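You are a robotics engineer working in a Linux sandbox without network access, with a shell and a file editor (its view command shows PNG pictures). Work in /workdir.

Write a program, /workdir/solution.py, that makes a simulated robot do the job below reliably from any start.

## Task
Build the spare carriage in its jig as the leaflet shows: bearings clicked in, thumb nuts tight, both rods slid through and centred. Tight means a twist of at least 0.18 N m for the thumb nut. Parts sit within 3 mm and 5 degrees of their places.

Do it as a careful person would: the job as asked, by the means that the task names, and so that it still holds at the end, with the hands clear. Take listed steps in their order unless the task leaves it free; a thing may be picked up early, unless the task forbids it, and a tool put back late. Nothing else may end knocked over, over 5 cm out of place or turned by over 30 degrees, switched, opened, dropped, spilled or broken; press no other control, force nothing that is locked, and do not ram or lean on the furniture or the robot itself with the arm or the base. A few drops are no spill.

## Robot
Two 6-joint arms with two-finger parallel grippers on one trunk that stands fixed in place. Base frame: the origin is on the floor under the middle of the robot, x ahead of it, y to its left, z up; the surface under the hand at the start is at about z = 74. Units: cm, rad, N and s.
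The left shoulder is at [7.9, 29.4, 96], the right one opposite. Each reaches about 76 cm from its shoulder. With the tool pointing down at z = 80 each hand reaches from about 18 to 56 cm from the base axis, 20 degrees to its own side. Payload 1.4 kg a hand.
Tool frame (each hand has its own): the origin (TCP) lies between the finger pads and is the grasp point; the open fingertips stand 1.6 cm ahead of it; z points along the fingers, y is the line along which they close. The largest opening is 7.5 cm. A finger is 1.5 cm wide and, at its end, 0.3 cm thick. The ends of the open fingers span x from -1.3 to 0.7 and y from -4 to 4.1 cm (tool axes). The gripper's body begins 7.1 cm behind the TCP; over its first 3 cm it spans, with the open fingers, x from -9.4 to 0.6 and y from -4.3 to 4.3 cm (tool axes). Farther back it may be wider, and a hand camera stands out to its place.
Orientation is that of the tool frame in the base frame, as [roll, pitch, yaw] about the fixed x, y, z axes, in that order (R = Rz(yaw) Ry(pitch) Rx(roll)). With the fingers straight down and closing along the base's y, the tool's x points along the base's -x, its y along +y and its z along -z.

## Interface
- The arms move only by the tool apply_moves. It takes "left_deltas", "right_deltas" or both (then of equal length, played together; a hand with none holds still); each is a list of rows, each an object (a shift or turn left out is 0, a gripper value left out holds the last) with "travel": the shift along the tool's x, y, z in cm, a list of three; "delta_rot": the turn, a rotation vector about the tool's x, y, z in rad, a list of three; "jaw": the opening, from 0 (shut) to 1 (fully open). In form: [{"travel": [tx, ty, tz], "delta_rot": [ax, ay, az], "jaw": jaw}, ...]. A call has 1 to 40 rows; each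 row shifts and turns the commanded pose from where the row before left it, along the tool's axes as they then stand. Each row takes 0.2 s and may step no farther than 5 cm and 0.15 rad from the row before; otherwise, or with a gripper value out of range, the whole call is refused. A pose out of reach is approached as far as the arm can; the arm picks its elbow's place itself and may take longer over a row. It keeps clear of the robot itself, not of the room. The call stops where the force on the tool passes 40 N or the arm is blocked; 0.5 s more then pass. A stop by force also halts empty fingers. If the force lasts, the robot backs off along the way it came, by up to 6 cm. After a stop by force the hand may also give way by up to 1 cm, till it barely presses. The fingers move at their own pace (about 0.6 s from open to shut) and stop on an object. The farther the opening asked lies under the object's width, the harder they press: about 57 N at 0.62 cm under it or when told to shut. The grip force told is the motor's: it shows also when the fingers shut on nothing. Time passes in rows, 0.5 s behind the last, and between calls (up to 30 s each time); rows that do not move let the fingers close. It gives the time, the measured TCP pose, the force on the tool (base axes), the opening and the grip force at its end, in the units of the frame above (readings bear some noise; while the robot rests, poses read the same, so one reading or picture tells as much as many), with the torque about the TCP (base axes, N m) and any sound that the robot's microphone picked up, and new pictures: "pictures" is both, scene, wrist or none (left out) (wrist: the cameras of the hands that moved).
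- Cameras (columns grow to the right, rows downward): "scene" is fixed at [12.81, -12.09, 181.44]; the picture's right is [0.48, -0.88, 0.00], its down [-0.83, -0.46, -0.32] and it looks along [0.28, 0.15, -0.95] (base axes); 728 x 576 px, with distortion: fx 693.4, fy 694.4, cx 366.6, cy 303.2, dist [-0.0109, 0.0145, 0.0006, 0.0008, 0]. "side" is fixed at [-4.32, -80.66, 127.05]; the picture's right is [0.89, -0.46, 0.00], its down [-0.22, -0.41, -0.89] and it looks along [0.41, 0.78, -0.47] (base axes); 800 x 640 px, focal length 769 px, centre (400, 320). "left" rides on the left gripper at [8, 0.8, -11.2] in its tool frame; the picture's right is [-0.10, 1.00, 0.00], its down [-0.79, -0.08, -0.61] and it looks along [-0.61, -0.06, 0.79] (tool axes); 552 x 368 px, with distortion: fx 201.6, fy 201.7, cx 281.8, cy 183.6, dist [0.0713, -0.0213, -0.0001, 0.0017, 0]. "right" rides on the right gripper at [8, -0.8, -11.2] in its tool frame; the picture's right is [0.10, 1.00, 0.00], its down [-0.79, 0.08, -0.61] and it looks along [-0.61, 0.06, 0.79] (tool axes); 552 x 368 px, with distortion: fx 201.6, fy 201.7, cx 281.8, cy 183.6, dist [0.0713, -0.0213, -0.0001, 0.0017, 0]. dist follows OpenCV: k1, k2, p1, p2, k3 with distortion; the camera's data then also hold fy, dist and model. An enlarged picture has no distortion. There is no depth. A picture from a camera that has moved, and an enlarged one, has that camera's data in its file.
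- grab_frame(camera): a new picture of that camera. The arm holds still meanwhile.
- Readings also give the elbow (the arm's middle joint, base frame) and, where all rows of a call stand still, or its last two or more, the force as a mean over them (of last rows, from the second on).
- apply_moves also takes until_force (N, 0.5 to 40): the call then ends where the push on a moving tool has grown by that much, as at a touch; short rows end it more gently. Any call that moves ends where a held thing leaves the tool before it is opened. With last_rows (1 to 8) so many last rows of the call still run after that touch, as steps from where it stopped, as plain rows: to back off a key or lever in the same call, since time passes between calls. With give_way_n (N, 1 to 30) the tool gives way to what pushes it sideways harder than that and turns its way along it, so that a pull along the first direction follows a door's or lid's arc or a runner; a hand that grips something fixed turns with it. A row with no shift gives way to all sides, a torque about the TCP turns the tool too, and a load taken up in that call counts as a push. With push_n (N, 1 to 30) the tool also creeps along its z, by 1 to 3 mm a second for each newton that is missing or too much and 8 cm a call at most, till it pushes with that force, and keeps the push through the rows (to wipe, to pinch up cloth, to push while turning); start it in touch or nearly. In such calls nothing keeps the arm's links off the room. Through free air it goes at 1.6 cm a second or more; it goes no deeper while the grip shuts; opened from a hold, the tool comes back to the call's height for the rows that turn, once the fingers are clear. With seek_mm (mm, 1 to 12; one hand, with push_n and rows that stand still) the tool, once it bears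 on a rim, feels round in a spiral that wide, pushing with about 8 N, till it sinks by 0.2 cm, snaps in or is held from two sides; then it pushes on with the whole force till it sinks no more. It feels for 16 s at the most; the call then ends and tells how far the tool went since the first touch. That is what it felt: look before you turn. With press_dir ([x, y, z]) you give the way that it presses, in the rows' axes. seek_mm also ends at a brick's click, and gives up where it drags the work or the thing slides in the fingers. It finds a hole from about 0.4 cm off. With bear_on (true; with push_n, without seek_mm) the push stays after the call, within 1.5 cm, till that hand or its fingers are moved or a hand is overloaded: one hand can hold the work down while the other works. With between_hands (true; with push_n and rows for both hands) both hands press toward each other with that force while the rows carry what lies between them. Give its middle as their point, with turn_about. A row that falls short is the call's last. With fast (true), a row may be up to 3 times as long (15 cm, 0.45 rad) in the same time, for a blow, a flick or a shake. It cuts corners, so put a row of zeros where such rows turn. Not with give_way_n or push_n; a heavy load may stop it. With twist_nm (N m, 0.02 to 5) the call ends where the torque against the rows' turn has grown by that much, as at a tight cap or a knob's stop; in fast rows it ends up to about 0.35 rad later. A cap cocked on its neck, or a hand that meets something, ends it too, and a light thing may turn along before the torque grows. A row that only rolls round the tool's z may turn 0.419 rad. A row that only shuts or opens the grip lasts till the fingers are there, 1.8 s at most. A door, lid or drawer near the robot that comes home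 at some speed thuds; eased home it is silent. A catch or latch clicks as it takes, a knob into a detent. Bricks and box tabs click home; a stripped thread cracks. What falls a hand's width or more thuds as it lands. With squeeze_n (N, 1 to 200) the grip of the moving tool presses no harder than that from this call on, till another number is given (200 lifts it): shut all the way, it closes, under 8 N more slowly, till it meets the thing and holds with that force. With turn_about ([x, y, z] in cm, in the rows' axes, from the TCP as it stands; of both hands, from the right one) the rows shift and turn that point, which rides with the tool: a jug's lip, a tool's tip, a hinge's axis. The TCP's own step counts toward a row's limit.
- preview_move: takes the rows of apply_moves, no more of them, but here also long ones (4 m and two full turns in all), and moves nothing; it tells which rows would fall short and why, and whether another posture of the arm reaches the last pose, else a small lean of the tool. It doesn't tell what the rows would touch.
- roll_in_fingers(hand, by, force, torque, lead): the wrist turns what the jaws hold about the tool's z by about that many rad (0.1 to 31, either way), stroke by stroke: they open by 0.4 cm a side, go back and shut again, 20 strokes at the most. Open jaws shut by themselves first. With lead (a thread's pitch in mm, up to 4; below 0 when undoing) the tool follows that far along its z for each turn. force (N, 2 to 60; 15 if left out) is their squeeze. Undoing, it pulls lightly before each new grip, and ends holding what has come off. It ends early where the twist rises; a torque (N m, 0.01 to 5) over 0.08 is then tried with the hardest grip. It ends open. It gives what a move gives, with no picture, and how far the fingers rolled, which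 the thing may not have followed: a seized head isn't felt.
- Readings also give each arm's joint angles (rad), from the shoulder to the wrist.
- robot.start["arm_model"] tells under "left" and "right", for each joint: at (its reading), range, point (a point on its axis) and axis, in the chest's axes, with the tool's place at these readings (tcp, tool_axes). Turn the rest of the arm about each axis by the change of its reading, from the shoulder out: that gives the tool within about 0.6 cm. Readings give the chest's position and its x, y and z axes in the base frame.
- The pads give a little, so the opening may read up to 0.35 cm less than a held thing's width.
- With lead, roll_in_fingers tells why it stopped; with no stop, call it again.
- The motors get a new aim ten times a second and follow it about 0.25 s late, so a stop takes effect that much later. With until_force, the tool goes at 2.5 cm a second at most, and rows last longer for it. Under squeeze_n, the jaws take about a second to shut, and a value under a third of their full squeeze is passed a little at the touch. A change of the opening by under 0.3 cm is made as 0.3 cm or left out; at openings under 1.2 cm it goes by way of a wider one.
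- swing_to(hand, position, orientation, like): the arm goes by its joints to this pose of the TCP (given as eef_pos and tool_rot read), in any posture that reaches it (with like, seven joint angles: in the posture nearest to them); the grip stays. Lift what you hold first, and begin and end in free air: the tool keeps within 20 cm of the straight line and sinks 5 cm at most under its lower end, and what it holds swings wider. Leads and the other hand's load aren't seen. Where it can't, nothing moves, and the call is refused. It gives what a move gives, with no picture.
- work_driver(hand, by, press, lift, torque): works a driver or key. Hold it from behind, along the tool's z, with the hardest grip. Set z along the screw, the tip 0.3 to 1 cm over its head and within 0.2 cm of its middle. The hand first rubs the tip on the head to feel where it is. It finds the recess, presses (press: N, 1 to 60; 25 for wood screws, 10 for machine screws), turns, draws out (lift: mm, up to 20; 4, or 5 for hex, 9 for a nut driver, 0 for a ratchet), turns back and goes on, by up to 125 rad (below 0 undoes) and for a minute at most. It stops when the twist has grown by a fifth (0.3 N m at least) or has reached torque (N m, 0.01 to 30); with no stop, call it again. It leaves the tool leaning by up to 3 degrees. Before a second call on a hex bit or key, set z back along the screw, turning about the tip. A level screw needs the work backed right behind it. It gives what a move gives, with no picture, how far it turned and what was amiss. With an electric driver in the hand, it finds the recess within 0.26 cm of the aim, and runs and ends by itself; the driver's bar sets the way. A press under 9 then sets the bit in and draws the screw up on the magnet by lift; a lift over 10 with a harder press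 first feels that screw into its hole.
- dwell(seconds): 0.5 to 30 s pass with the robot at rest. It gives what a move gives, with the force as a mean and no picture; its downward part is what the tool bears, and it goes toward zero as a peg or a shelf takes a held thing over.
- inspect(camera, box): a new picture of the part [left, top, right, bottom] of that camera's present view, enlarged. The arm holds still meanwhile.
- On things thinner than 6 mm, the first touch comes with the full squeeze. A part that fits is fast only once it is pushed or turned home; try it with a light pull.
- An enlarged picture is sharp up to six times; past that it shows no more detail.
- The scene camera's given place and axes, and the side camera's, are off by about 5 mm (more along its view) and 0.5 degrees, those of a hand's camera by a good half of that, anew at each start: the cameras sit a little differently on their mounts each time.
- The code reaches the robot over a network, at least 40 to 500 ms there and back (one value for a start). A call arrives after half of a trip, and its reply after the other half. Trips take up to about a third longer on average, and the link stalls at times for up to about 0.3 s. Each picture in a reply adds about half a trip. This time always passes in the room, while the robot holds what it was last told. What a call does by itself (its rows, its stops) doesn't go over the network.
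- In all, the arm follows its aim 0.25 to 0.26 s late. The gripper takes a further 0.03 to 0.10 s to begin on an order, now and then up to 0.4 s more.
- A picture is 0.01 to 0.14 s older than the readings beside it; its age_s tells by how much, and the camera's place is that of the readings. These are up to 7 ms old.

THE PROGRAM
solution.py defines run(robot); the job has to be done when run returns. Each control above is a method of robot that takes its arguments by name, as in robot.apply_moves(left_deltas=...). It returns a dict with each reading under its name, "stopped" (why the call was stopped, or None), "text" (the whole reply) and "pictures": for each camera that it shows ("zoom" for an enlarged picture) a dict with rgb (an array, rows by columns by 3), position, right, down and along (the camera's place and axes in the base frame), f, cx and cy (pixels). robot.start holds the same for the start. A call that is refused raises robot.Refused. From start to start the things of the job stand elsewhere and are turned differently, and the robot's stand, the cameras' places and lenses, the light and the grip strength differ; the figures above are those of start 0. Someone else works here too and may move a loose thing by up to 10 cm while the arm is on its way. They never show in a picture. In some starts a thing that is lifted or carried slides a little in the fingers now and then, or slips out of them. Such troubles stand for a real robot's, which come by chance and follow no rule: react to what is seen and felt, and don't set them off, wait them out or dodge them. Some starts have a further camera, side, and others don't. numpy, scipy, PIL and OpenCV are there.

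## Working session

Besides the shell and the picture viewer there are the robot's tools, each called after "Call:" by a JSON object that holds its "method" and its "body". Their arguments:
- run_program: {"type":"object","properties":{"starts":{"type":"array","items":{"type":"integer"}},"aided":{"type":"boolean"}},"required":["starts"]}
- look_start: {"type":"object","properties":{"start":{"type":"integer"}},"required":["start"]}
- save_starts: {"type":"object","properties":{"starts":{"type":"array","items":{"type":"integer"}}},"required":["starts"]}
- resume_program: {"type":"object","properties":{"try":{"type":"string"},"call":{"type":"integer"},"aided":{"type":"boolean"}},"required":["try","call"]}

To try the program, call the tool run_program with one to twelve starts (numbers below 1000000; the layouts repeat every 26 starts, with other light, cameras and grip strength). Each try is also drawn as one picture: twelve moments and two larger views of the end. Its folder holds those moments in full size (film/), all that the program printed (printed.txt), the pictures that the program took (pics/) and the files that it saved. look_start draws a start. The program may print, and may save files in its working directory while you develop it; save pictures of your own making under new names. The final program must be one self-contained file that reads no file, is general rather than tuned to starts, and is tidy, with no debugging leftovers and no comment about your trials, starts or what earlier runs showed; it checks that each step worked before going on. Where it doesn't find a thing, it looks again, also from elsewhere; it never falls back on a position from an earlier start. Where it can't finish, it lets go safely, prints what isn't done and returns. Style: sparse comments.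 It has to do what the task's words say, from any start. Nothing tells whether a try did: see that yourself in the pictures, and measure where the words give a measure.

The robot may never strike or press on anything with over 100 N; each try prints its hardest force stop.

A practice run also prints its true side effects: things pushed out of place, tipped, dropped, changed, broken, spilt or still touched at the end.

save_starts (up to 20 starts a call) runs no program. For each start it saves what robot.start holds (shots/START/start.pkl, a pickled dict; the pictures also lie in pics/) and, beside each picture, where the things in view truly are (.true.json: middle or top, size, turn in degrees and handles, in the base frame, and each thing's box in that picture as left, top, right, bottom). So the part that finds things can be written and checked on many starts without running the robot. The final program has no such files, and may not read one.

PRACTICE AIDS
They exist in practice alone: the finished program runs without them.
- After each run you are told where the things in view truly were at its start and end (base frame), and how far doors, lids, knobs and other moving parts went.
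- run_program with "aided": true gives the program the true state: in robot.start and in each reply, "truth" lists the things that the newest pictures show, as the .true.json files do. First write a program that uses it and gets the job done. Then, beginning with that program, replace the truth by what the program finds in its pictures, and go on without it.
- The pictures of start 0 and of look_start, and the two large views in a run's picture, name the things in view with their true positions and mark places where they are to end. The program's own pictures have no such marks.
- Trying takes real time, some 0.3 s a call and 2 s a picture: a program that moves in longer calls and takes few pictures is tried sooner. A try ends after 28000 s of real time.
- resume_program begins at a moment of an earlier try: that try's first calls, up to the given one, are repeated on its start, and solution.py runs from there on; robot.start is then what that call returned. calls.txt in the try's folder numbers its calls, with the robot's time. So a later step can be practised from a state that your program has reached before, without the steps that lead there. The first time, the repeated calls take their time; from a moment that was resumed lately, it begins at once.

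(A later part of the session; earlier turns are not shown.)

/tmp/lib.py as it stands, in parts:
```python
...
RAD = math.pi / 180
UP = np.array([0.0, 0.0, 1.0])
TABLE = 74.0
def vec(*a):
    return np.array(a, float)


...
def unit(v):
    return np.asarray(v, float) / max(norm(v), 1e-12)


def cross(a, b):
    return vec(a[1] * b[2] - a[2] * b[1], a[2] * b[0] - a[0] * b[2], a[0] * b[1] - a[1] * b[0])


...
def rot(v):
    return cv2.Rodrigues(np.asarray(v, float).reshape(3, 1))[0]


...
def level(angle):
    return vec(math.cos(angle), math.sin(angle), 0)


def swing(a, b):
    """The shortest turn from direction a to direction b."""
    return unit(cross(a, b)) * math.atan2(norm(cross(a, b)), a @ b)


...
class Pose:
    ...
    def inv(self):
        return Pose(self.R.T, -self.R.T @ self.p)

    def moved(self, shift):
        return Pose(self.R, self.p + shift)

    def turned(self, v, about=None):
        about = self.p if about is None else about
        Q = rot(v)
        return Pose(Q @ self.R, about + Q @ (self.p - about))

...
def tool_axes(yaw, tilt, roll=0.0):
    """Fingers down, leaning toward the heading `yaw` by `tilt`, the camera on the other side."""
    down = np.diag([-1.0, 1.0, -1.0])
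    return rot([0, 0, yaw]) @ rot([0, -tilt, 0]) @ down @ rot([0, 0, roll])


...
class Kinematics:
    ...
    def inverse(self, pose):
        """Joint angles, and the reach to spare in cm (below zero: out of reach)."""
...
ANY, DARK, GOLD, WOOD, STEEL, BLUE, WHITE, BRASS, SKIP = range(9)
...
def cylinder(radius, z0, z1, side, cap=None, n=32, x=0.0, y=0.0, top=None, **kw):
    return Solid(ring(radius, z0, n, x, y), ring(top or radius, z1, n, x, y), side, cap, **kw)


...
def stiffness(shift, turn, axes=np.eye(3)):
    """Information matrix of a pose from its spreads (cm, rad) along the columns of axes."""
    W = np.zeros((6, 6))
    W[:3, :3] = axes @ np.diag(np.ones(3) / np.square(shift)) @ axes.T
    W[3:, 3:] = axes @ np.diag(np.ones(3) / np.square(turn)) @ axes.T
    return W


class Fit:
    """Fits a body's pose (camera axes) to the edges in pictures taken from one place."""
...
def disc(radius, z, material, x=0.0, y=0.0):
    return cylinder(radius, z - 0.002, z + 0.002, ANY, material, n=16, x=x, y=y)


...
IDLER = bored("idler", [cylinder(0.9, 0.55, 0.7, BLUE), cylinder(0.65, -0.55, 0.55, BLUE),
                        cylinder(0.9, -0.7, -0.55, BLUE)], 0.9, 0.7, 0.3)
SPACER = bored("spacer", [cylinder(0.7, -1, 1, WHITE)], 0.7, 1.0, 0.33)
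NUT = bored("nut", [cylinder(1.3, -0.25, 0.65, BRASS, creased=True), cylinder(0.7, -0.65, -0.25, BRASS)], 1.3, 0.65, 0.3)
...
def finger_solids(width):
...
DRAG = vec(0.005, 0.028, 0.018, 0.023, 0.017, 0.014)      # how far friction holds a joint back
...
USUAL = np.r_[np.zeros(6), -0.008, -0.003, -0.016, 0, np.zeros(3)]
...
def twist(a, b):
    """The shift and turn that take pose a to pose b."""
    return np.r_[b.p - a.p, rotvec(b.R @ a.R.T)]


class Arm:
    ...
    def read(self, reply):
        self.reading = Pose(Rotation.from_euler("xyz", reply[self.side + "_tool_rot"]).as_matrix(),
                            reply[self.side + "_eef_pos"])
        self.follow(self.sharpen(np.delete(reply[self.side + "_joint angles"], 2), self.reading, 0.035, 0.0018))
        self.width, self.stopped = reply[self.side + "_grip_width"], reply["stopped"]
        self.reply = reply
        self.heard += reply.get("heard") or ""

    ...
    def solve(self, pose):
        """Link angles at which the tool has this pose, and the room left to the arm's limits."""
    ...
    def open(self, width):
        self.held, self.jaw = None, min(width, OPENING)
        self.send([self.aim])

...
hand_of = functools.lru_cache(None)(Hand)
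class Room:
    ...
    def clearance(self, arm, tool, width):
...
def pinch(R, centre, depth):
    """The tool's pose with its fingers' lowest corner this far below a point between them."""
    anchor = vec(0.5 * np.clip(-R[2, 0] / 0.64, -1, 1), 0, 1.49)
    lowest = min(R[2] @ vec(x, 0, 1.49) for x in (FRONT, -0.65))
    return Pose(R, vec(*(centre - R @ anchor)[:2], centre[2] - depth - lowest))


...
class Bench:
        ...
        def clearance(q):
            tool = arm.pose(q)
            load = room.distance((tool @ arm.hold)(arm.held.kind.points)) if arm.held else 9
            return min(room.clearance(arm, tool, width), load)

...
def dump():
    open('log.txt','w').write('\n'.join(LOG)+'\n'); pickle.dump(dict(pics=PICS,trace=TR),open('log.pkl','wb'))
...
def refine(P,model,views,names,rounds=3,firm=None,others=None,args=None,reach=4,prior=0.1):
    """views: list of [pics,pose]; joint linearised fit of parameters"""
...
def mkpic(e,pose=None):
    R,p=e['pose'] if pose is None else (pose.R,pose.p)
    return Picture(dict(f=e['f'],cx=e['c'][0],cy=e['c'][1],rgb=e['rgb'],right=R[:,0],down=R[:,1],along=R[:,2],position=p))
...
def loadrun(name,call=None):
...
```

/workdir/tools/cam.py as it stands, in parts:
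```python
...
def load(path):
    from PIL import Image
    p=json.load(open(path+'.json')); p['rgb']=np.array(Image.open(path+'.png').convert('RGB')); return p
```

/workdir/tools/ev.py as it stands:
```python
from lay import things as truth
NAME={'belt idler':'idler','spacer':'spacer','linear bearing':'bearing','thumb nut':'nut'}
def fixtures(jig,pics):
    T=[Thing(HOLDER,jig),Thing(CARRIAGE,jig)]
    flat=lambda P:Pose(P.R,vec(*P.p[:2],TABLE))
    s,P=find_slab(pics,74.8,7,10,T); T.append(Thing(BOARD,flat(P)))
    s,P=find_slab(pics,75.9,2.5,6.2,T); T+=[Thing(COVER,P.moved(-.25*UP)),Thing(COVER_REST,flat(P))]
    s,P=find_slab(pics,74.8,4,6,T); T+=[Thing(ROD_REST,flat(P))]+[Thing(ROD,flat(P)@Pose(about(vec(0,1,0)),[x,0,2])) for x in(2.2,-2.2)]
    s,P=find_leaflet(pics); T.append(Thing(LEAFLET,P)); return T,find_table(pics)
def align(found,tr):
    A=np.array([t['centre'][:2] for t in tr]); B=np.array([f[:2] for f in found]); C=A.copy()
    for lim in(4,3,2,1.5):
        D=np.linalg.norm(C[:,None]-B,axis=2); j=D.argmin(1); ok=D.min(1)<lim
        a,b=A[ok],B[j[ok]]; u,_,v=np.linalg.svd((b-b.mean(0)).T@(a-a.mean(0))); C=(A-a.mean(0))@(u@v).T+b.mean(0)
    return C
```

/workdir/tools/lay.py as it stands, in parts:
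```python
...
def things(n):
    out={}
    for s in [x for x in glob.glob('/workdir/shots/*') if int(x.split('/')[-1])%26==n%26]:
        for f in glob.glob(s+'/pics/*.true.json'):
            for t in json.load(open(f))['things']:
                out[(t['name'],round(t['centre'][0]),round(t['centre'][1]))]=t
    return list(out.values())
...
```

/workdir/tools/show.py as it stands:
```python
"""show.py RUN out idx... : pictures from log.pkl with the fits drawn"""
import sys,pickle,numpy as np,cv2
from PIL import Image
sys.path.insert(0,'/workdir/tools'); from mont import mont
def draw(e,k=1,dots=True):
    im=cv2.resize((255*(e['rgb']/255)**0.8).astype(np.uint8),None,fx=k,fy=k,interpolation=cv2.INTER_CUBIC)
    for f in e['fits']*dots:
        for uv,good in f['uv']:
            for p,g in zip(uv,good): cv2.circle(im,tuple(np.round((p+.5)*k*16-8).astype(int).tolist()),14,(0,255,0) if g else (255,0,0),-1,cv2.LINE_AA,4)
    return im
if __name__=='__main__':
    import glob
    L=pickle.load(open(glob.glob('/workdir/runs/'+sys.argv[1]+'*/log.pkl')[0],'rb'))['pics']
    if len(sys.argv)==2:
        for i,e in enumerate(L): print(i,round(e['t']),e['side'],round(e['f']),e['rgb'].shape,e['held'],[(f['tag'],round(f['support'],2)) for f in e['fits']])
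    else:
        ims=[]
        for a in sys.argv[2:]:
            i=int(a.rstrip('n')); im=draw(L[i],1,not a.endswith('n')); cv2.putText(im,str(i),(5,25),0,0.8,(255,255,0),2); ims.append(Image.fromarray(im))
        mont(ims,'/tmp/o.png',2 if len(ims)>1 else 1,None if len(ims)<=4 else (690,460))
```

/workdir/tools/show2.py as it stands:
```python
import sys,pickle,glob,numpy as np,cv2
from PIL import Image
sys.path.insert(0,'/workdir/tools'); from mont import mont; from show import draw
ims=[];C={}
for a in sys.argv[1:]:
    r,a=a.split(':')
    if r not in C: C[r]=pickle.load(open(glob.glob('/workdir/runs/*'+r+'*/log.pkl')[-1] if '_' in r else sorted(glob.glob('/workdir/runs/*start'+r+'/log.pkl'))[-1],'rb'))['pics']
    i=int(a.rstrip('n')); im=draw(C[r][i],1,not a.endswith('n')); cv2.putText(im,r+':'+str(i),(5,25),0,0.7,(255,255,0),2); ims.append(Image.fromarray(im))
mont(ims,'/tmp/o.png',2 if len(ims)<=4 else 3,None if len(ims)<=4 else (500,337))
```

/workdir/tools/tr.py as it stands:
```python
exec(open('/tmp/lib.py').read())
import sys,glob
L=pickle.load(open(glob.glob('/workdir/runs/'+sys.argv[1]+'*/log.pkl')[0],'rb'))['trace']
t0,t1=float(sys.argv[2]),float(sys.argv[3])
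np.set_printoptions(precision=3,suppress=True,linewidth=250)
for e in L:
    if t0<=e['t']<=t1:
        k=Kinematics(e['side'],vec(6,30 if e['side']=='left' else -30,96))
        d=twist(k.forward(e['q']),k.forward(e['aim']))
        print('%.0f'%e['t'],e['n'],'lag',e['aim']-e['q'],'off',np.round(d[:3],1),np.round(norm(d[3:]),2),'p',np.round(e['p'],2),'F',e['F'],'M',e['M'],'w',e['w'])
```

```bash
cd /workdir; cat > /tmp/a.py <<'E'
exec(open('/tmp/lib.py').read())
import glob,re
V={k:[] for k in('idler','spacer','nut','bearing')}
for d in sorted(glob.glob('runs/015_*')):
    L=pickle.load(open(d+'/log.pkl','rb'))
    names=re.findall(r' measure (\w+) ',open(d+'/log.txt').read()); k=0; cnt={}
    for e in L['pics']:
        for f in e['fits']:
            if f['tag']=='measure':
                n=names[k]; k+=1
                cnt[n]=cnt.get(n,0)+1
                if n in V and cnt[n]<=4:
                    pic=mkpic(e); pic.hand=(finger_solids(e['width']),Pose(*e['eye']).inv()); pose=Pose(*f['pose']); V[n].append((pic,pose,True))
            if f['tag'] in('held','nut') and (e['held'] in V or f['tag']=='nut') and f['support']>.45:
                n=e['held'] or 'nut'; cnt[n+'h']=cnt.get(n+'h',0)+1
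                if cnt[n+'h']<=7 and cnt[n+'h']%2:
                    pic=mkpic(e); pic.hand=(finger_solids(e['width']),Pose(*e['eye']).inv()); V[n].append((pic,Pose(*f['pose']),f['tag']=='nut'))
pickle.dump({k:[(p.rgb.astype(np.uint8),p.f,p.c,(p.pose.R,p.pose.p),(o.R,o.p),u,(p.hand[1].R,p.hand[1].p),[s.__dict__ for s in p.hand[0]]) for p,o,u in v] for k,v in V.items()},open('/tmp/V.pkl','wb'))
def go(n,model,P,names):
    views=[];firm=[];oth=[]
    for pic,pose,up in V[n]:
        if up and n!='bearing':
            ax=pic.pose.R[2]*np.sign(pic.pose.R[2]@pose.R[:,2]); pr=pose.turned(swing(pose.R[:,2],ax))
            views.append([[pic],pr,pr]); firm.append(stiffness(2,.012))
        else: views.append([[pic],pose,pose]); firm.append(stiffness(2,.1))
        oth.append([pic.hand])
    print(n,len(views)); refine(P,model,views,names,5,firm,oth,reach=5)
    return views
go('idler',lambda P:[cylinder(.9,P['lo'],P['hi'],BLUE,creased=True),cylinder(P['hub'],-P['lo'],P['lo'],BLUE),cylinder(.9,-P['hi'],-P['lo'],BLUE,creased=True),disc(P['hole'],.7,ANY),disc(P['hole'],-.7,ANY)],dict(lo=.55,hi=.7,hub=.62,hole=.28),['lo','hi','hub','hole'])
go('idler',lambda P:[cylinder(.9,P['lo'],P['hi'],BLUE),cylinder(P['hub'],-P['lo'],P['lo'],BLUE),cylinder(.9,-P['hi'],-P['lo'],BLUE)],dict(lo=.55,hi=.7,hub=.62,hole=.28),['lo','hi','hub'])
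go('spacer',lambda P:[cylinder(.7,-P['h'],P['h'],WHITE,creased=True),disc(P['hole'],1,ANY),disc(P['hole'],-1,ANY)],dict(h=1.,hole=.35),['h','hole'])
go('spacer',lambda P:[cylinder(.7,-P['h'],P['h'],WHITE)],dict(h=1.,hole=.35),['h'])
go('nut',lambda P:[cylinder(1.272,P['lo'],P['hi'],BRASS,creased=True),cylinder(P['hub'],P['bot'],P['lo'],BRASS),disc(P['hole'],.65,DARK)],dict(lo=-.23,hi=.62,hub=.7,bot=-.65,hole=.32),['lo','hi','hub','bot','hole'])
go('bearing',lambda P:[cylinder(.75,-P['h'],P['h'],STEEL),disc(P['hole'],1.2,DARK),disc(P['hole'],-1.2,DARK)],dict(h=1.2,hole=.57),['h','hole'])
E
python /tmp/a.py
```

```text
idler 24
[0.75 0.85 0.78 0.7  0.82 0.81 0.66 0.65 0.83 0.79 0.7  0.79 0.82 0.77 0.81 0.75 0.83 0.8  0.8  0.77 0.57 0.85 0.67 0.83]
lo=0.550(0.001) hi=0.702(0.001) hub=0.617(0.002) hole=0.262(0.009)
idler 24
[0.86 0.96 0.99 0.89 1.   0.99 0.91 0.93 1.   0.94 0.82 0.95 1.   0.95 1.   0.97 1.   0.91 0.91 0.86 0.62 0.94 0.92 0.94]
lo=0.544(0.003) hi=0.708(0.002) hub=0.619(0.001)
spacer 12
[0.87 0.75 0.87 0.93 0.83 0.78 0.81 0.77 0.84 0.64 0.8  0.89]
h=0.986(0.001) hole=0.389(0.002)
spacer 12
[0.99 0.94 0.83 0.81 0.94 0.93 0.93 0.92 1.   0.88 0.84 0.86]
h=0.970(0.002)
nut 13
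[0.79 0.73 0.63 0.71 0.69 0.71 0.45 0.66 0.71 0.65 0.76 0.71 0.68]
lo=-0.207(0.003) hi=0.609(0.002) hub=0.666(0.006) bot=-0.648(0.005) hole=0.327(0.001)
bearing 32
[0.87 0.87 0.84 0.89 0.93 0.89 0.47 0.52 0.5  0.86 0.9  0.51 0.49 0.58 0.88 0.91 0.83 0.87 0.75 0.88 0.89 0.85 0.91 0.7  0.85 0.92 0.86 0.82 0.72 0.75 0.86 0.92]
h=1.186(0.001) hole=0.573(0.003)
```

```bash
cd /workdir; sed -i '/^go(/d' /tmp/a.py; cat >> /tmp/a.py <<'E'
def ev(n,S,tag):
    T=[];Z=[];sup=[];H=[]
    for pic,pose,up in V[n]:
        f=Fit([pic],S,pose,stiffness(.4,.12),[pic.hand],(8,4,3,2.5)); sup.append(f.support)
        if up:
            s=pic.pose@f.pose; ax=s.R[:,2]*np.sign(s.R[2,2]); o=unit(pic.pose.R[:,2]*(1,1,0)); T.append((ax@o,ax@cross(UP,o))); Z.append(s.p[2])
        else: H.append(twist(pose,f.pose)[3]*57)
    T=np.degrees(T); print(n,tag,'tilt',T.mean(0),T.std(0),'sup',np.round(np.percentile(sup,[0,20,50]),2),'held pitch',np.round(np.mean(H),1))
I=lambda c:[cylinder(.9,.55,.7,BLUE,creased=c),cylinder(.62,-.55,.55,BLUE),cylinder(.9,-.7,-.55,BLUE,creased=c)]
D=lambda r,h,m:[disc(r,h,m),disc(r,-h,m)]
ev('idler',IDLER.solids,'old'); ev('idler',I(0),'plain'); ev('idler',I(1),'crease'); ev('idler',I(1)+D(.3,.7,ANY),'crease+hole')
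S=lambda c,h:[cylinder(.7,-h,h,WHITE,creased=c)]
ev('spacer',SPACER.solids,'old'); ev('spacer',S(0,.97),'plain'); ev('spacer',S(1,.98),'crease'); ev('spacer',S(0,.97)+D(.39,1,DARK),'hole');ev('spacer',S(0,.97)+D(.36,1,DARK),'hole36'); ev('spacer',S(1,.98)+D(.39,1,ANY),'crease+hole')
N=lambda c:[cylinder(1.272,-.21,.61,BRASS,creased=c),cylinder(.67,-.65,-.21,BRASS)]
ev('nut',NUT.solids,'old'); ev('nut',N(1)+D(.327,.65,DARK),'new'); ev('nut',N(0)+D(.327,.65,DARK),'nocrease')
E
python /tmp/a.py
```

```text
idler old tilt [-1.42 -0.21] [1.43 0.39] sup [0.51 0.7  0.73] held pitch -0.7Traceback (most recent call last):
  File "/tmp/a.py", line 39, in <module>
    ev('idler',IDLER.solids,'old'); ev('idler',I(0),'plain'); ev('idler',I(1),'crease'); ev('idler',I(1)+D(.3,.7,ANY),'crease+hole')
                                    ~~^^^^^^^^^^^^^^^^^^^^^^
  File "/tmp/a.py", line 32, in ev
    f=Fit([pic],S,pose,stiffness(.4,.12),[pic.hand],(8,4,3,2.5)); sup.append(f.support)
  File "<string>", line 397, in __init__
  File "<string>", line 320, in __init__
numpy._core._exceptions._UFuncOutputCastingError: Cannot cast ufunc 'bitwise_and' output from dtype('int64') to dtype('bool') with casting rule 'same_kind'
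```

```bash
cd /workdir; sed -i 's/creased=c)/creased=bool(c))/g' /tmp/a.py; python /tmp/a.py
```

```text
idler old tilt [-1.42 -0.21] [1.43 0.39] sup [0.51 0.7  0.73] held pitch -0.7
idler plain tilt [ 0.15 -0.26] [0.73 0.38] sup [0.62 0.9  0.93] held pitch 1.6
idler crease tilt [-0.23 -0.23] [0.2  0.33] sup [0.61 0.82 0.89] held pitch 1.3
idler crease+hole tilt [-0.23 -0.24] [0.2  0.33] sup [0.52 0.73 0.78] held pitch 1.4
spacer old tilt [-2.13 -0.48] [2.36 0.52] sup [0.67 0.73 0.77] held pitch -1.7
spacer plain tilt [-0.52 -0.45] [2.   0.45] sup [0.67 0.86 0.91] held pitch 0.6
spacer crease tilt [-0.05 -0.42] [1.72 0.46] sup [0.79 0.86 0.9 ] held pitch 0.7
spacer hole tilt [-0.58 -0.36] [1.98 0.39] sup [0.57 0.73 0.82] held pitch 0.6
spacer hole36 tilt [-1.74 -0.42] [1.59 0.4 ] sup [0.58 0.7  0.78] held pitch -0.4
spacer crease+hole tilt [-0.09 -0.4 ] [1.71 0.45] sup [0.64 0.78 0.84] held pitch 0.3
nut old tilt [-0.16  0.16] [2.34 0.85] sup [0.44 0.53 0.58] held pitch -0.3
nut new tilt [ 0.22 -0.17] [1.85 1.11] sup [0.44 0.6  0.7 ] held pitch -0.1
nut nocrease tilt [-0.5  -0.01] [0.58 0.82] sup [0.42 0.74 0.8 ] held pitch -0.3
```

```bash
cd /workdir; cat > /tmp/a.py <<'E'
exec(open('/tmp/lib.py').read())
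import glob
np.set_printoptions(precision=1,suppress=True,linewidth=200)
S=[]
for d in sorted(glob.glob('runs/015_*')):
    T=pickle.load(open(d+'/log.pkl','rb'))['trace']
    for side in('left','right'):
        if '1109' in d and side=='right': continue
        t=[e for e in T if e['side']==side]; seq=[]
        for i,(a,b) in enumerate(zip(t,t[1:])):
            if b['load'].any() or a['load'].any(): continue
            free= i+2<len(t) and not np.array_equal(t[i+2]['drag'],b['drag'])
            seq.append((b['q']-a['q'],b['aim']-b['q'],b['way'],a['way'],free,b['q']))
        S.append(seq)
def run(g,share,pull,gfar=None):
    E=[[] for j in range(6)];R=[[] for j in range(6)]
    for seq in S:
        D=np.array([DRAG,0*DRAG,-DRAG])
        for dq,lag,way,w0,free,q in seq:
            for j in range(6):
                w=way[j]
                if abs(dq[j])<.002 or np.sign(dq[j])!=w: continue
                e=lag[j]-D[1-w,j]
                if np.abs(dq).max()<.15 and free:
                    (R if w0[j]!=w else E)[j].append(e)
                if free:
                    gg=gfar if gfar and np.abs(dq).max()>.3 else g
                    D[1-w,j]+=gg*e; D[1+w,j]+=share*gg*e+pull*(-w*DRAG[j]-D[1+w,j])
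    f=lambda X:np.array([1000*np.sqrt(np.mean(np.square(x))) for x in X])
    print(g,share,pull,gfar,'same',f(E),'reversed',f(R),[len(x) for x in R])
run(0,0,0);run(.75,0,0);run(.5,0,0);run(.3,0,0);run(.5,.5,0);run(.5,-.5,0);run(.5,0,.2);run(.75,0,.2);run(.5,0,.1,.3);run(.75,0,.1,.3);run(.6,.3,.15,.3)
for j in range(6):
    print(j,[np.round(1000*np.mean([lag[j] for seq in S for dq,lag,way,w0,free,q in seq if free and way[j]==w and dq[j]*w>.002]),1) for w in(1,-1)])
# same-direction error against step size
for j in (1,2,3):
  for w in (1,-1):
    X=np.array([(abs(dq[j]),lag[j],*q[:4]) for seq in S for dq,lag,way,w0,free,q in seq if free and way[j]==w and dq[j]*w>.002])
    A=np.c_[np.ones(len(X)),np.log(X[:,0]),np.sin(X[:,3]),np.sin(X[:,3]+X[:,4]-.24),1/np.maximum(X[:,4]-.24,.2)]
    c=np.linalg.lstsq(A,X[:,1],rcond=None)[0]; print(j,w,len(X),c*1000,'%.1f -> %.1f'%(1000*X[:,1].std(),1000*(X[:,1]-A@c).std()))
E
python /tmp/a.py
```

```text
0 0 0 None same [3.7 8.3 9.1 7.1 4.5 4.1] reversed [3.5 9.5 9.5 6.4 3.7 3. ] [136, 95, 125, 103, 150, 105]
0.75 0 0 None same [1.8 4.9 8.  6.4 3.2 3.6] reversed [ 1.9  7.2 10.3  7.4  3.7  3. ] [136, 95, 125, 103, 150, 105]
0.5 0 0 None same [1.8 4.9 7.7 6.2 3.1 3.4] reversed [1.7 7.1 9.5 6.8 3.2 2.8] [136, 95, 125, 103, 150, 105]
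0.3 0 0 None same [1.8 5.1 7.6 6.1 3.1 3.3] reversed [1.7 7.1 8.9 6.4 2.9 2.7] [136, 95, 125, 103, 150, 105]
0.5 0.5 0 None same [1.8 4.9 7.9 6.2 3.  3.4] reversed [1.7 7.4 9.3 6.7 3.2 2.8] [136, 95, 125, 103, 150, 105]
0.5 -0.5 0 None same [1.8 5.1 7.6 6.2 3.1 3.4] reversed [1.9 7.2 9.8 7.1 3.5 2.8] [136, 95, 125, 103, 150, 105]
0.5 0 0.2 None same [1.8 5.  7.6 6.2 3.1 3.4] reversed [2.2 8.1 8.8 6.3 3.1 2.6] [136, 95, 125, 103, 150, 105]
0.75 0 0.2 None same [1.8 4.9 7.9 6.4 3.2 3.6] reversed [2.2 7.8 9.2 6.7 3.4 2.7] [136, 95, 125, 103, 150, 105]
0.5 0 0.1 0.3 same [1.8 4.9 7.6 6.1 3.1 3.4] reversed [1.9 7.6 9.  6.4 2.9 2.7] [136, 95, 125, 103, 150, 105]
0.75 0 0.1 0.3 same [1.9 4.8 7.9 6.3 3.2 3.5] reversed [2.  7.3 9.4 6.9 2.9 2.8] [136, 95, 125, 103, 150, 105]
0.6 0.3 0.15 0.3 same [1.8 4.9 7.7 6.2 3.2 3.5] reversed [2.2 7.9 8.9 6.4 2.9 2.7] [136, 95, 125, 103, 150, 105]
0 [np.float64(7.4), np.float64(-7.7)]
1 [np.float64(26.3), np.float64(-35.2)]
2 [np.float64(13.8), np.float64(-19.5)]
3 [np.float64(18.8), np.float64(-21.1)]
4 [np.float64(15.9), np.float64(-16.7)]
5 [np.float64(13.1), np.float64(-13.4)]
1 1 473 [14.5  0.4 16.2  3.5 -1.8] 5.6 -> 5.1
1 -1 278 [-17.9  -0.1 -24.   -5.9   2. ] 8.1 -> 5.1
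2 1 493 [ 3.7 -0.1  0.5 14.9 -4.4] 7.1 -> 7.0
2 -1 231 [-16.2  -1.1  -3.2 -11.1   4.4] 12.3 -> 11.8
3 1 207 [31.2  1.3  6.5 -9.9 -2.7] 7.9 -> 7.4
3 -1 564 [-35.7  -0.6  -4.3  16.5   0.7] 6.7 -> 6.5
```

```bash
cd /workdir; sed -i '/^def run(g/,$d' /tmp/a.py; cat >> /tmp/a.py <<'E'
for j in range(6):
    X=[]
    for seq in S:
        for a,b in zip(seq,seq[1:]):
            w=b[2][j]
            if a[4] and b[4] and a[2][j]==w and a[0][j]*w>.001 and b[0][j]*w>.0005 and np.allclose(b[5]-b[0],a[5]): X.append((abs(b[0][j]+b[1][j]-a[1][j]),b[1][j]-a[1][j],w))
    X=np.array(X); e=[0,.004,.008,.016,.032,.064,.128,9]
    print(j,' '.join('%d:%.1f/%.1f'%(len(x),1000*np.mean(x[:,1]*x[:,2]),1000*np.std(x[:,1]*x[:,2])) if len(x) else '-' for lo,hi in zip(e,e[1:]) for x in [X[(X[:,0]>lo)&(X[:,0]<=hi)]]))
for j in (1,2,3):
  for si in range(0,len(S),4):
    X=np.array([(q[j],lag[j]*w,w) for dq,lag,way,w0,free,q in S[si] for w in [way[j]] if free and dq[j]*w>.002])
    if len(X)<40: continue
    y=X[:,1].copy()
    for w in(1,-1): y[X[:,2]==w]-=y[X[:,2]==w].mean()
    F=np.arange(5,400,.5); out=[]
    for nm,yy in(('fric',y),('torq',y*X[:,2])):
        P=[1-np.var(yy-A@np.linalg.lstsq(A,yy,rcond=None)[0])/np.var(yy) for f in F for A in [np.c_[np.sin(f*X[:,0]),np.cos(f*X[:,0])]]]
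        out.append('%s f=%.0f r2=%.2f'%(nm,F[np.argmax(P)],max(P)))
    print(j,si,len(X),out)
E
python /tmp/a.py
```

```text
0 95:-1.0/1.7 16:0.6/1.5 14:0.4/2.0 13:0.2/2.0 5:0.5/1.6 4:0.7/1.4 41:-0.0/2.1
1 57:-2.1/3.2 55:-0.9/4.8 62:0.8/4.5 84:0.0/5.0 47:-0.1/5.1 28:-2.9/5.2 81:-0.8/7.7
2 43:-5.2/6.3 44:-1.1/5.3 57:-0.1/6.7 32:-0.4/9.2 33:-0.6/9.8 12:-1.3/12.8 91:-1.1/11.2
3 28:-6.4/5.5 37:-2.2/4.7 40:0.1/4.9 94:0.0/7.5 48:1.4/6.1 62:0.4/9.4 113:1.0/8.6
4 87:-2.5/4.0 41:-0.2/4.1 23:0.8/5.0 3:2.5/2.0 5:1.6/2.8 4:0.8/1.8 15:1.3/1.9
5 68:-2.8/2.3 19:-1.7/4.0 12:-0.3/2.4 9:3.1/4.5 10:-0.1/3.7 4:-1.5/2.9 47:0.0/3.4
1 16 40 ['fric f=16 r2=0.44', 'torq f=394 r2=0.36']
1 20 45 ['fric f=20 r2=0.25', 'torq f=210 r2=0.13']
3 16 41 ['fric f=152 r2=0.24', 'torq f=217 r2=0.40']
3 20 42 ['fric f=40 r2=0.28', 'torq f=215 r2=0.25']
```

```bash
cd /workdir; python tools/tr.py 015_start1100 236 248; python tools/tr.py 015_start1092 258 305;  python tools/show.py 015_start1100 | tail -16 | cut -c1-100
```

```text
236 2 lag [ 0.008 -0.039  0.004 -0.007  0.019  0.012] off [ 0.4 -0.4  1.9] 0.05 p [48.96  6.64 82.35] F [12.2, -7.4, -0.9] M [0.01, 0.16, -0.04] w 2.49
237 2 lag [ 0.008 -0.04   0.02  -0.007  0.025  0.011] off [ 0.1 -0.1  1.5] 0.04 p [48.96  6.65 82.34] F [10.2, -7.8, -1.1] M [-0.07, 0.07, -0.1] w 2.49
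239 6 lag [-0.008  0.017 -0.001  0.01  -0.016  0.011] off [-0.4  0.4 -0.8] 0.04 p [48.82  6.78 81.71] F [-11.3, 8.9, -0.9] M [-0.02, -0.12, -0.05] w 2.49
243 12 lag [-0.005 -0.039  0.025  0.012 -0.028 -0.021] off [-0.5  0.1  1. ] 0.03 p [49.04  6.8  80.95] F [9.0, -7.1, -0.5] M [0.05, -0.22, 0.13] w 2.49
245 3 lag [-0.003 -0.    -0.004  0.005 -0.006 -0.   ] off [0.  0.  0.1] 0.01 p [48.87  6.63 80.9 ] F [-3.1, 1.5, -1.2] M [0.02, -0.13, -0.04] w 2.49
246 1 lag [-0.004 -0.    -0.004  0.006 -0.006 -0.001] off [0.1 0.1 0.1] 0.01 p [48.85  6.56 80.9 ] F [0.6, -0.5, -0.5] M [0.01, 0.01, 0.03] w 3.5
247 4 lag [ 0.    -0.031 -0.023  0.021 -0.005  0.001] off [ 0.3 -0.3  2. ] 0.03 p [48.88  6.56 84.38] F [-1.3, 0.0, -2.6] M [-0.06, -0.1, 0.06] w 3.5
258 2 lag [ 0.008 -0.047  0.012 -0.015  0.014 -0.01 ] off [ 0.2 -0.5  2.3] 0.05 p [47.61 -5.73 81.77] F [6.5, -5.4, -3.1] M [-0.05, 0.1, 0.01] w 2.42
259 2 lag [ 0.009 -0.047  0.012 -0.015  0.013 -0.011] off [ 0.2 -0.5  2.3] 0.05 p [47.63 -5.76 81.91] F [5.0, -4.5, -3.4] M [-0.05, 0.06, 0.0] w 2.42
261 5 lag [ 0.008  0.021  0.015 -0.027  0.015  0.011] off [-0.3 -0.  -1.2] 0.01 p [47.54 -5.79 81.17] F [0.2, 1.4, 2.7] M [0.13, 0.24, -0.07] w 2.42
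265 13 lag [-0.01   0.039 -0.007  0.06  -0.005 -0.019] off [-1.   1.4 -2.4] 0.09 p [47.81 -5.5  80.98] F [-7.5, 3.5, 3.7] M [-0.03, -0.04, 0.12] w 2.42
267 3 lag [-0.001  0.003 -0.001  0.003  0.    -0.   ] off [-0.   0.1 -0.1] 0.0 p [47.94 -5.35 81.14] F [0.0, -1.0, 1.0] M [0.05, 0.05, 0.06] w 2.42
268 1 lag [-0.001  0.003 -0.     0.004  0.001  0.   ] off [-0.1  0.1 -0.2] 0.01 p [47.96 -5.38 81.15] F [1.3, -0.5, -0.3] M [0.01, -0.01, 0.05] w 3.42
270 5 lag [-0.001 -0.034 -0.02   0.021  0.     0.   ] off [ 0.4 -0.3  2.3] 0.03 p [48.09 -5.48 84.81] F [-0.8, 0.5, -2.9] M [-0.05, -0.07, 0.0] w 3.42
276 27 lag [-0.013 -0.022  0.014  0.022  0.011  0.006] off [-1.  -0.3  0.3] 0.03 p [26.05 47.98 98.62] F [4.9, 3.7, 2.3] M [-0.04, -0.12, -0.03] w 3.42
285 40 lag [ 0.009  0.032 -0.026  0.016 -0.022 -0.014] off [-0.4  0.7 -0.9] 0.04 p [48.15 -6.   85.6 ] F [-10.6, -7.1, -1.0] M [-0.08, -0.13, -0.08] w 3.83
287 5 lag [ 0.008  0.027  0.008 -0.017  0.02  -0.015] off [-0.1 -0.  -1.4] 0.04 p [48.04 -6.06 82.73] F [0.1, -1.1, 2.6] M [0.0, 0.11, -0.09] w 3.83
289 5 lag [-0.012  0.025  0.022 -0.024 -0.022 -0.01 ] off [-0.2 -0.4 -1.8] 0.03 p [48.25 -5.79 81.44] F [-0.5, 1.7, 3.4] M [-0.17, 0.04, -0.05] w 3.83
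291 2 lag [-0.01   0.025  0.008 -0.015 -0.017 -0.01 ] off [-0.1 -0.3 -1.4] 0.02 p [48.11 -5.87 81.1 ] F [0.3, 0.1, 4.1] M [-0.16, 0.02, -0.03] w 2.5
303 40 lag [-0.007 -0.016  0.037 -0.027  0.02   0.031] off [ 0.3 -0.6 -0.2] 0.04 p [48.21 -6.29 80.84] F [7.8, 5.8, 3.6] M [-0.03, -0.08, 0.12] w 2.5
304 2 lag [-0.007 -0.016  0.037 -0.027  0.02   0.026] off [ 0.3 -0.6 -0.2] 0.04 p [48.23 -6.29 80.84] F [8.0, 6.0, 4.2] M [-0.04, -0.02, 0.12] w 2.5
305 3 lag [-0.002 -0.001  0.001 -0.001  0.002  0.   ] off [ 0.1 -0.1 -0. ] 0.0 p [48.24 -6.28 80.85] F [1.0, 1.4, 0.8] M [0.05, -0.09, -0.01] w 2.5
50 230 left 421 (372, 552, 3) nut [('sight', 0.97)]
51 231 left 1214 (372, 552, 3) nut [('held', 0.44), ('reg', 0.93)]
52 231 left 555 (372, 552, 3) nut [('reg', 0.93)]
53 239 left 1214 (372, 552, 3) nut [('held', 0.44), ('reg', 0.92)]
54 239 left 552 (372, 552, 3) nut [('reg', 0.92)]
55 243 left 1214 (372, 552, 3) nut [('held', 0.5), ('reg', 0.76)]
56 243 left 469 (372, 552, 3) nut [('reg', 0.76)]
57 259 left 351 (372, 552, 3) None [('sight', 0.94)]
58 261 left 1085 (372, 552, 3) None [('nut', 0.11)]
59 289 left 1017 (372, 552, 3) None [('nut', 0.28)]
60 316 left 1017 (372, 552, 3) None [('nut', 0.26)]
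61 342 left 1017 (372, 552, 3) None [('nut', 0.24)]
62 370 left 1009 (372, 552, 3) None [('nut', 0.13)]
63 397 left 998 (372, 552, 3) None [('nut', 0.1)]
64 425 left 1026 (372, 552, 3) None [('nut', 0.52)]
65 427 left 1215 (372, 552, 3) None [('seated', 0.59)]
```

```bash
cd /workdir; python tools/show2.py 1100:51 1100:53n 1100:55n 1100:58 1100:58n 1100:64n 1116:53n 1116:55n 1116:60
```

```text
(no output)
```

View /tmp/o.png

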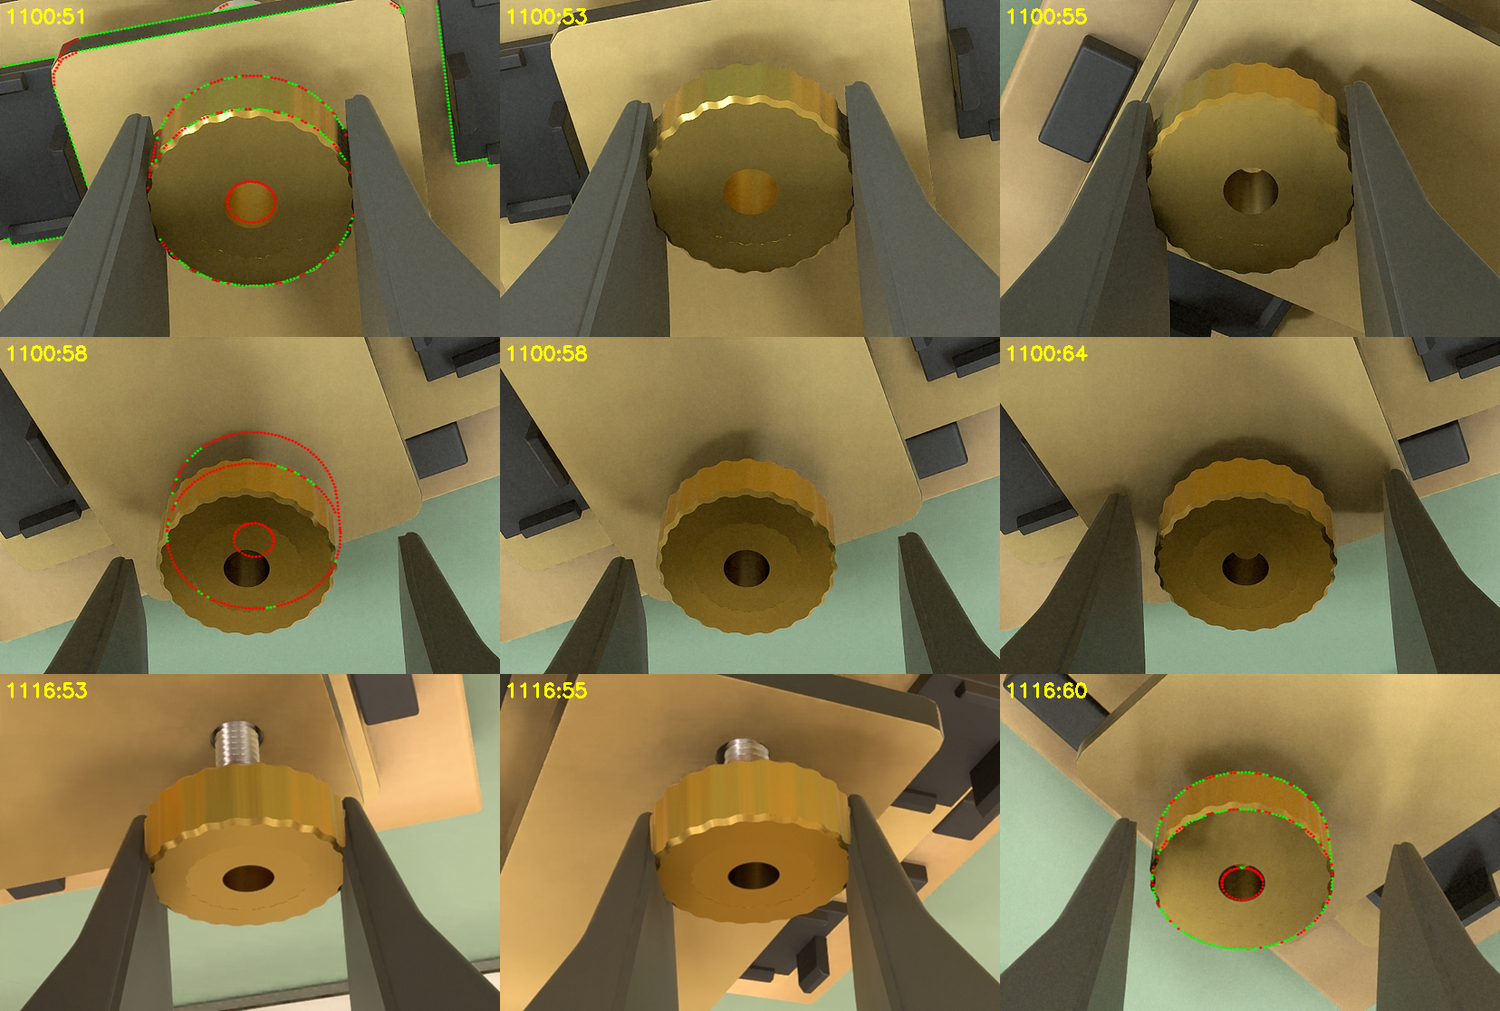

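```bash
cd /workdir; cat > /tmp/a.py <<'E'
exec(open('/tmp/lib.py').read())
job,pics,L=loadrun('015_start1092')
arm=job.left; arm.errors=USUAL; arm.trim=Pose()
room=job.room(*job.things[1:])
b=arm.kin.base
for kind,h in((NUT,.65),(IDLER,.7),(SPACER,1.)):
  for skew in (0,8,15,22,30,40):
    bestr=(0,)
    for yaw in range(-180,180,10):
        for tilt in range(-60,66,3):
            for s in {skew,-skew}:
                R0=tool_axes(yaw*RAD,tilt*RAD); fw=level(yaw*RAD); R=rot(s*RAD*fw)@R0
                c=vec(b[0]+70,b[1],TABLE+h)
                w=2*kind.radius+.9
                tool=pinch(R,c,0); low=min(tool(hand_of(1,round(w,1)).corners[:32])[:,2]); tool=tool.moved((TABLE+.15-low)*UP)
                q,sp=arm.solve(tool)
                if sp<-6: continue
                r=70+arm.kin.inverse(tool)[1]
                if r<bestr[0]: continue
                for r in np.arange(r+.5,bestr[0],-.25):
                    t=tool.moved((r-70)*vec(1,0,0))
                    if arm.solve(t)[1]>.12:
                        if room.clearance(arm,t,w)>.1: bestr=(r,yaw,tilt,s,t.p[2]-TABLE,arm.solve(t)[0])
                        break
                    if r<66: break
    print(kind.name,skew,bestr)
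E
python /tmp/a.py; cat tools/planall.py | head -30
```

```text
nut 0 (np.float64(71.06273354758363), 0, 54, 0, np.float64(1.511210222540754), array([0.  , 1.51, 0.43, 0.22, 1.57, 0.  ]))
nut 8 (np.float64(71.26698270457202), -10, 54, 8, np.float64(1.774917489137252), array([-0.  ,  1.51,  0.43,  0.22,  1.51, -0.22]))
nut 15 (np.float64(71.71353734078549), -20, 54, 15, np.float64(1.9798780087148202), array([-0.01,  1.51,  0.43,  0.2 ,  1.43, -0.42]))
nut 22 (np.float64(72.38525660812752), -20, 54, 22, np.float64(2.157559261908716), array([ 0.02,  1.52,  0.43,  0.15,  1.52, -0.5 ]))
nut 30 (np.float64(73.93252987717995), -30, 57, 30, np.float64(2.283576158269568), array([-0.  ,  1.55,  0.44,  0.04,  1.38, -0.7 ]))
nut 40 (np.float64(74.92973508990599), -30, 57, 40, np.float64(2.436277082541068), array([ 0.03,  1.58,  0.45, -0.06,  1.48, -0.83]))
idler 0 (np.float64(71.06273354758363), 0, 54, 0, np.float64(1.511210222540754), array([0.  , 1.51, 0.43, 0.22, 1.57, 0.  ]))
idler 8 (np.float64(71.26394652508878), -10, 54, 8, np.float64(1.7192482487532317), array([-0.  ,  1.51,  0.43,  0.21,  1.51, -0.22]))
idler 15 (np.float64(71.70739158377194), -20, 54, 15, np.float64(1.8763503906738208), array([-0.01,  1.51,  0.43,  0.2 ,  1.43, -0.42]))
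idler 22 (np.float64(72.37450622797618), -20, 54, 22, np.float64(2.007716624542354), array([ 0.02,  1.52,  0.43,  0.15,  1.52, -0.5 ]))
idler 30 (np.float64(73.36080606782531), -30, 54, 30, np.float64(2.123842632611371), array([ 0.01,  1.54,  0.44,  0.09,  1.43, -0.71]))
idler 40 (np.float64(74.89195799767168), -30, 57, 40, np.float64(2.1791620386664476), array([ 0.03,  1.58,  0.45, -0.07,  1.48, -0.83]))
spacer 0 (np.float64(71.06273354758363), 0, 54, 0, np.float64(1.511210222540754), array([0.  , 1.51, 0.43, 0.22, 1.57, 0.  ]))
spacer 8 (np.float64(71.2624053135651), -10, 54, 8, np.float64(1.6914136285612074), array([-0.  ,  1.51,  0.43,  0.21,  1.51, -0.22]))
spacer 15 (np.float64(71.70423807277416), -20, 54, 15, np.float64(1.824586581653307), array([-0.01,  1.51,  0.43,  0.2 ,  1.43, -0.42]))
spacer 22 (np.float64(72.36896011036559), -20, 54, 22, np.float64(1.9327953058591731), array([ 0.02,  1.53,  0.44,  0.15,  1.52, -0.5 ]))
spacer 30 (np.float64(73.35128500679147), -30, 54, 30, np.float64(2.0238426326113625), array([ 0.01,  1.54,  0.44,  0.09,  1.43, -0.71]))
spacer 40 (np.float64(74.57293483450064), -40, 54, 40, np.float64(2.0862223043583867), array([-0.01,  1.57,  0.45, -0.  ,  1.33, -0.93]))
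exec(open('/tmp/lib.py').read())
import sys; sys.path.insert(0,'tools'); exec(open('tools/ev.py').read())
def fake(n):
    jig,pics=load10(n); pics=[p for p in pics if p.tag in('near','far','jig')]
    job=Job.__new__(Job); job.arms=job.right,job.left=Arm.__new__(Arm),Arm.__new__(Arm)
    for a,s,sg in zip(job.arms,('right','left'),(-1,1)):
        a.side,a.sign,a.kin,a.errors,a.trim,a.held=s,sg,Kinematics(s,vec(6,30*sg,96)),USUAL,Pose(),None
    job.things=[Thing(PLATFORM, Pose(p=TABLE * UP)),Thing(HOLDER,jig),Thing(CARRIAGE,jig)]; job.jig=jig
    job.find_fixtures(pics); job.list_parts([p for p in pics if p.side=='left']); return job
for n in map(int,sys.argv[1:]):
    job=fake(n); print(n,job.jig.p)
    for kind,pose in STEPS:
        place=job.jig@pose; ts=sorted(job.loose(kind),key=lambda t:norm(t.pose.p-place.p))
        if not ts: continue
        t0=time.time(); r=job.choose(ts[0],place,job.arms); 
        print(' ',kind.name,ts[0].pose.p,'%.1fs'%(time.time()-t0),r and ('%.2f'%r[0],r[1].side,r[3],r[2].tool.R[:,2],tuple(map(int,r[2].key))))
        ts[0].pose,ts[0].mounted=place,True
```

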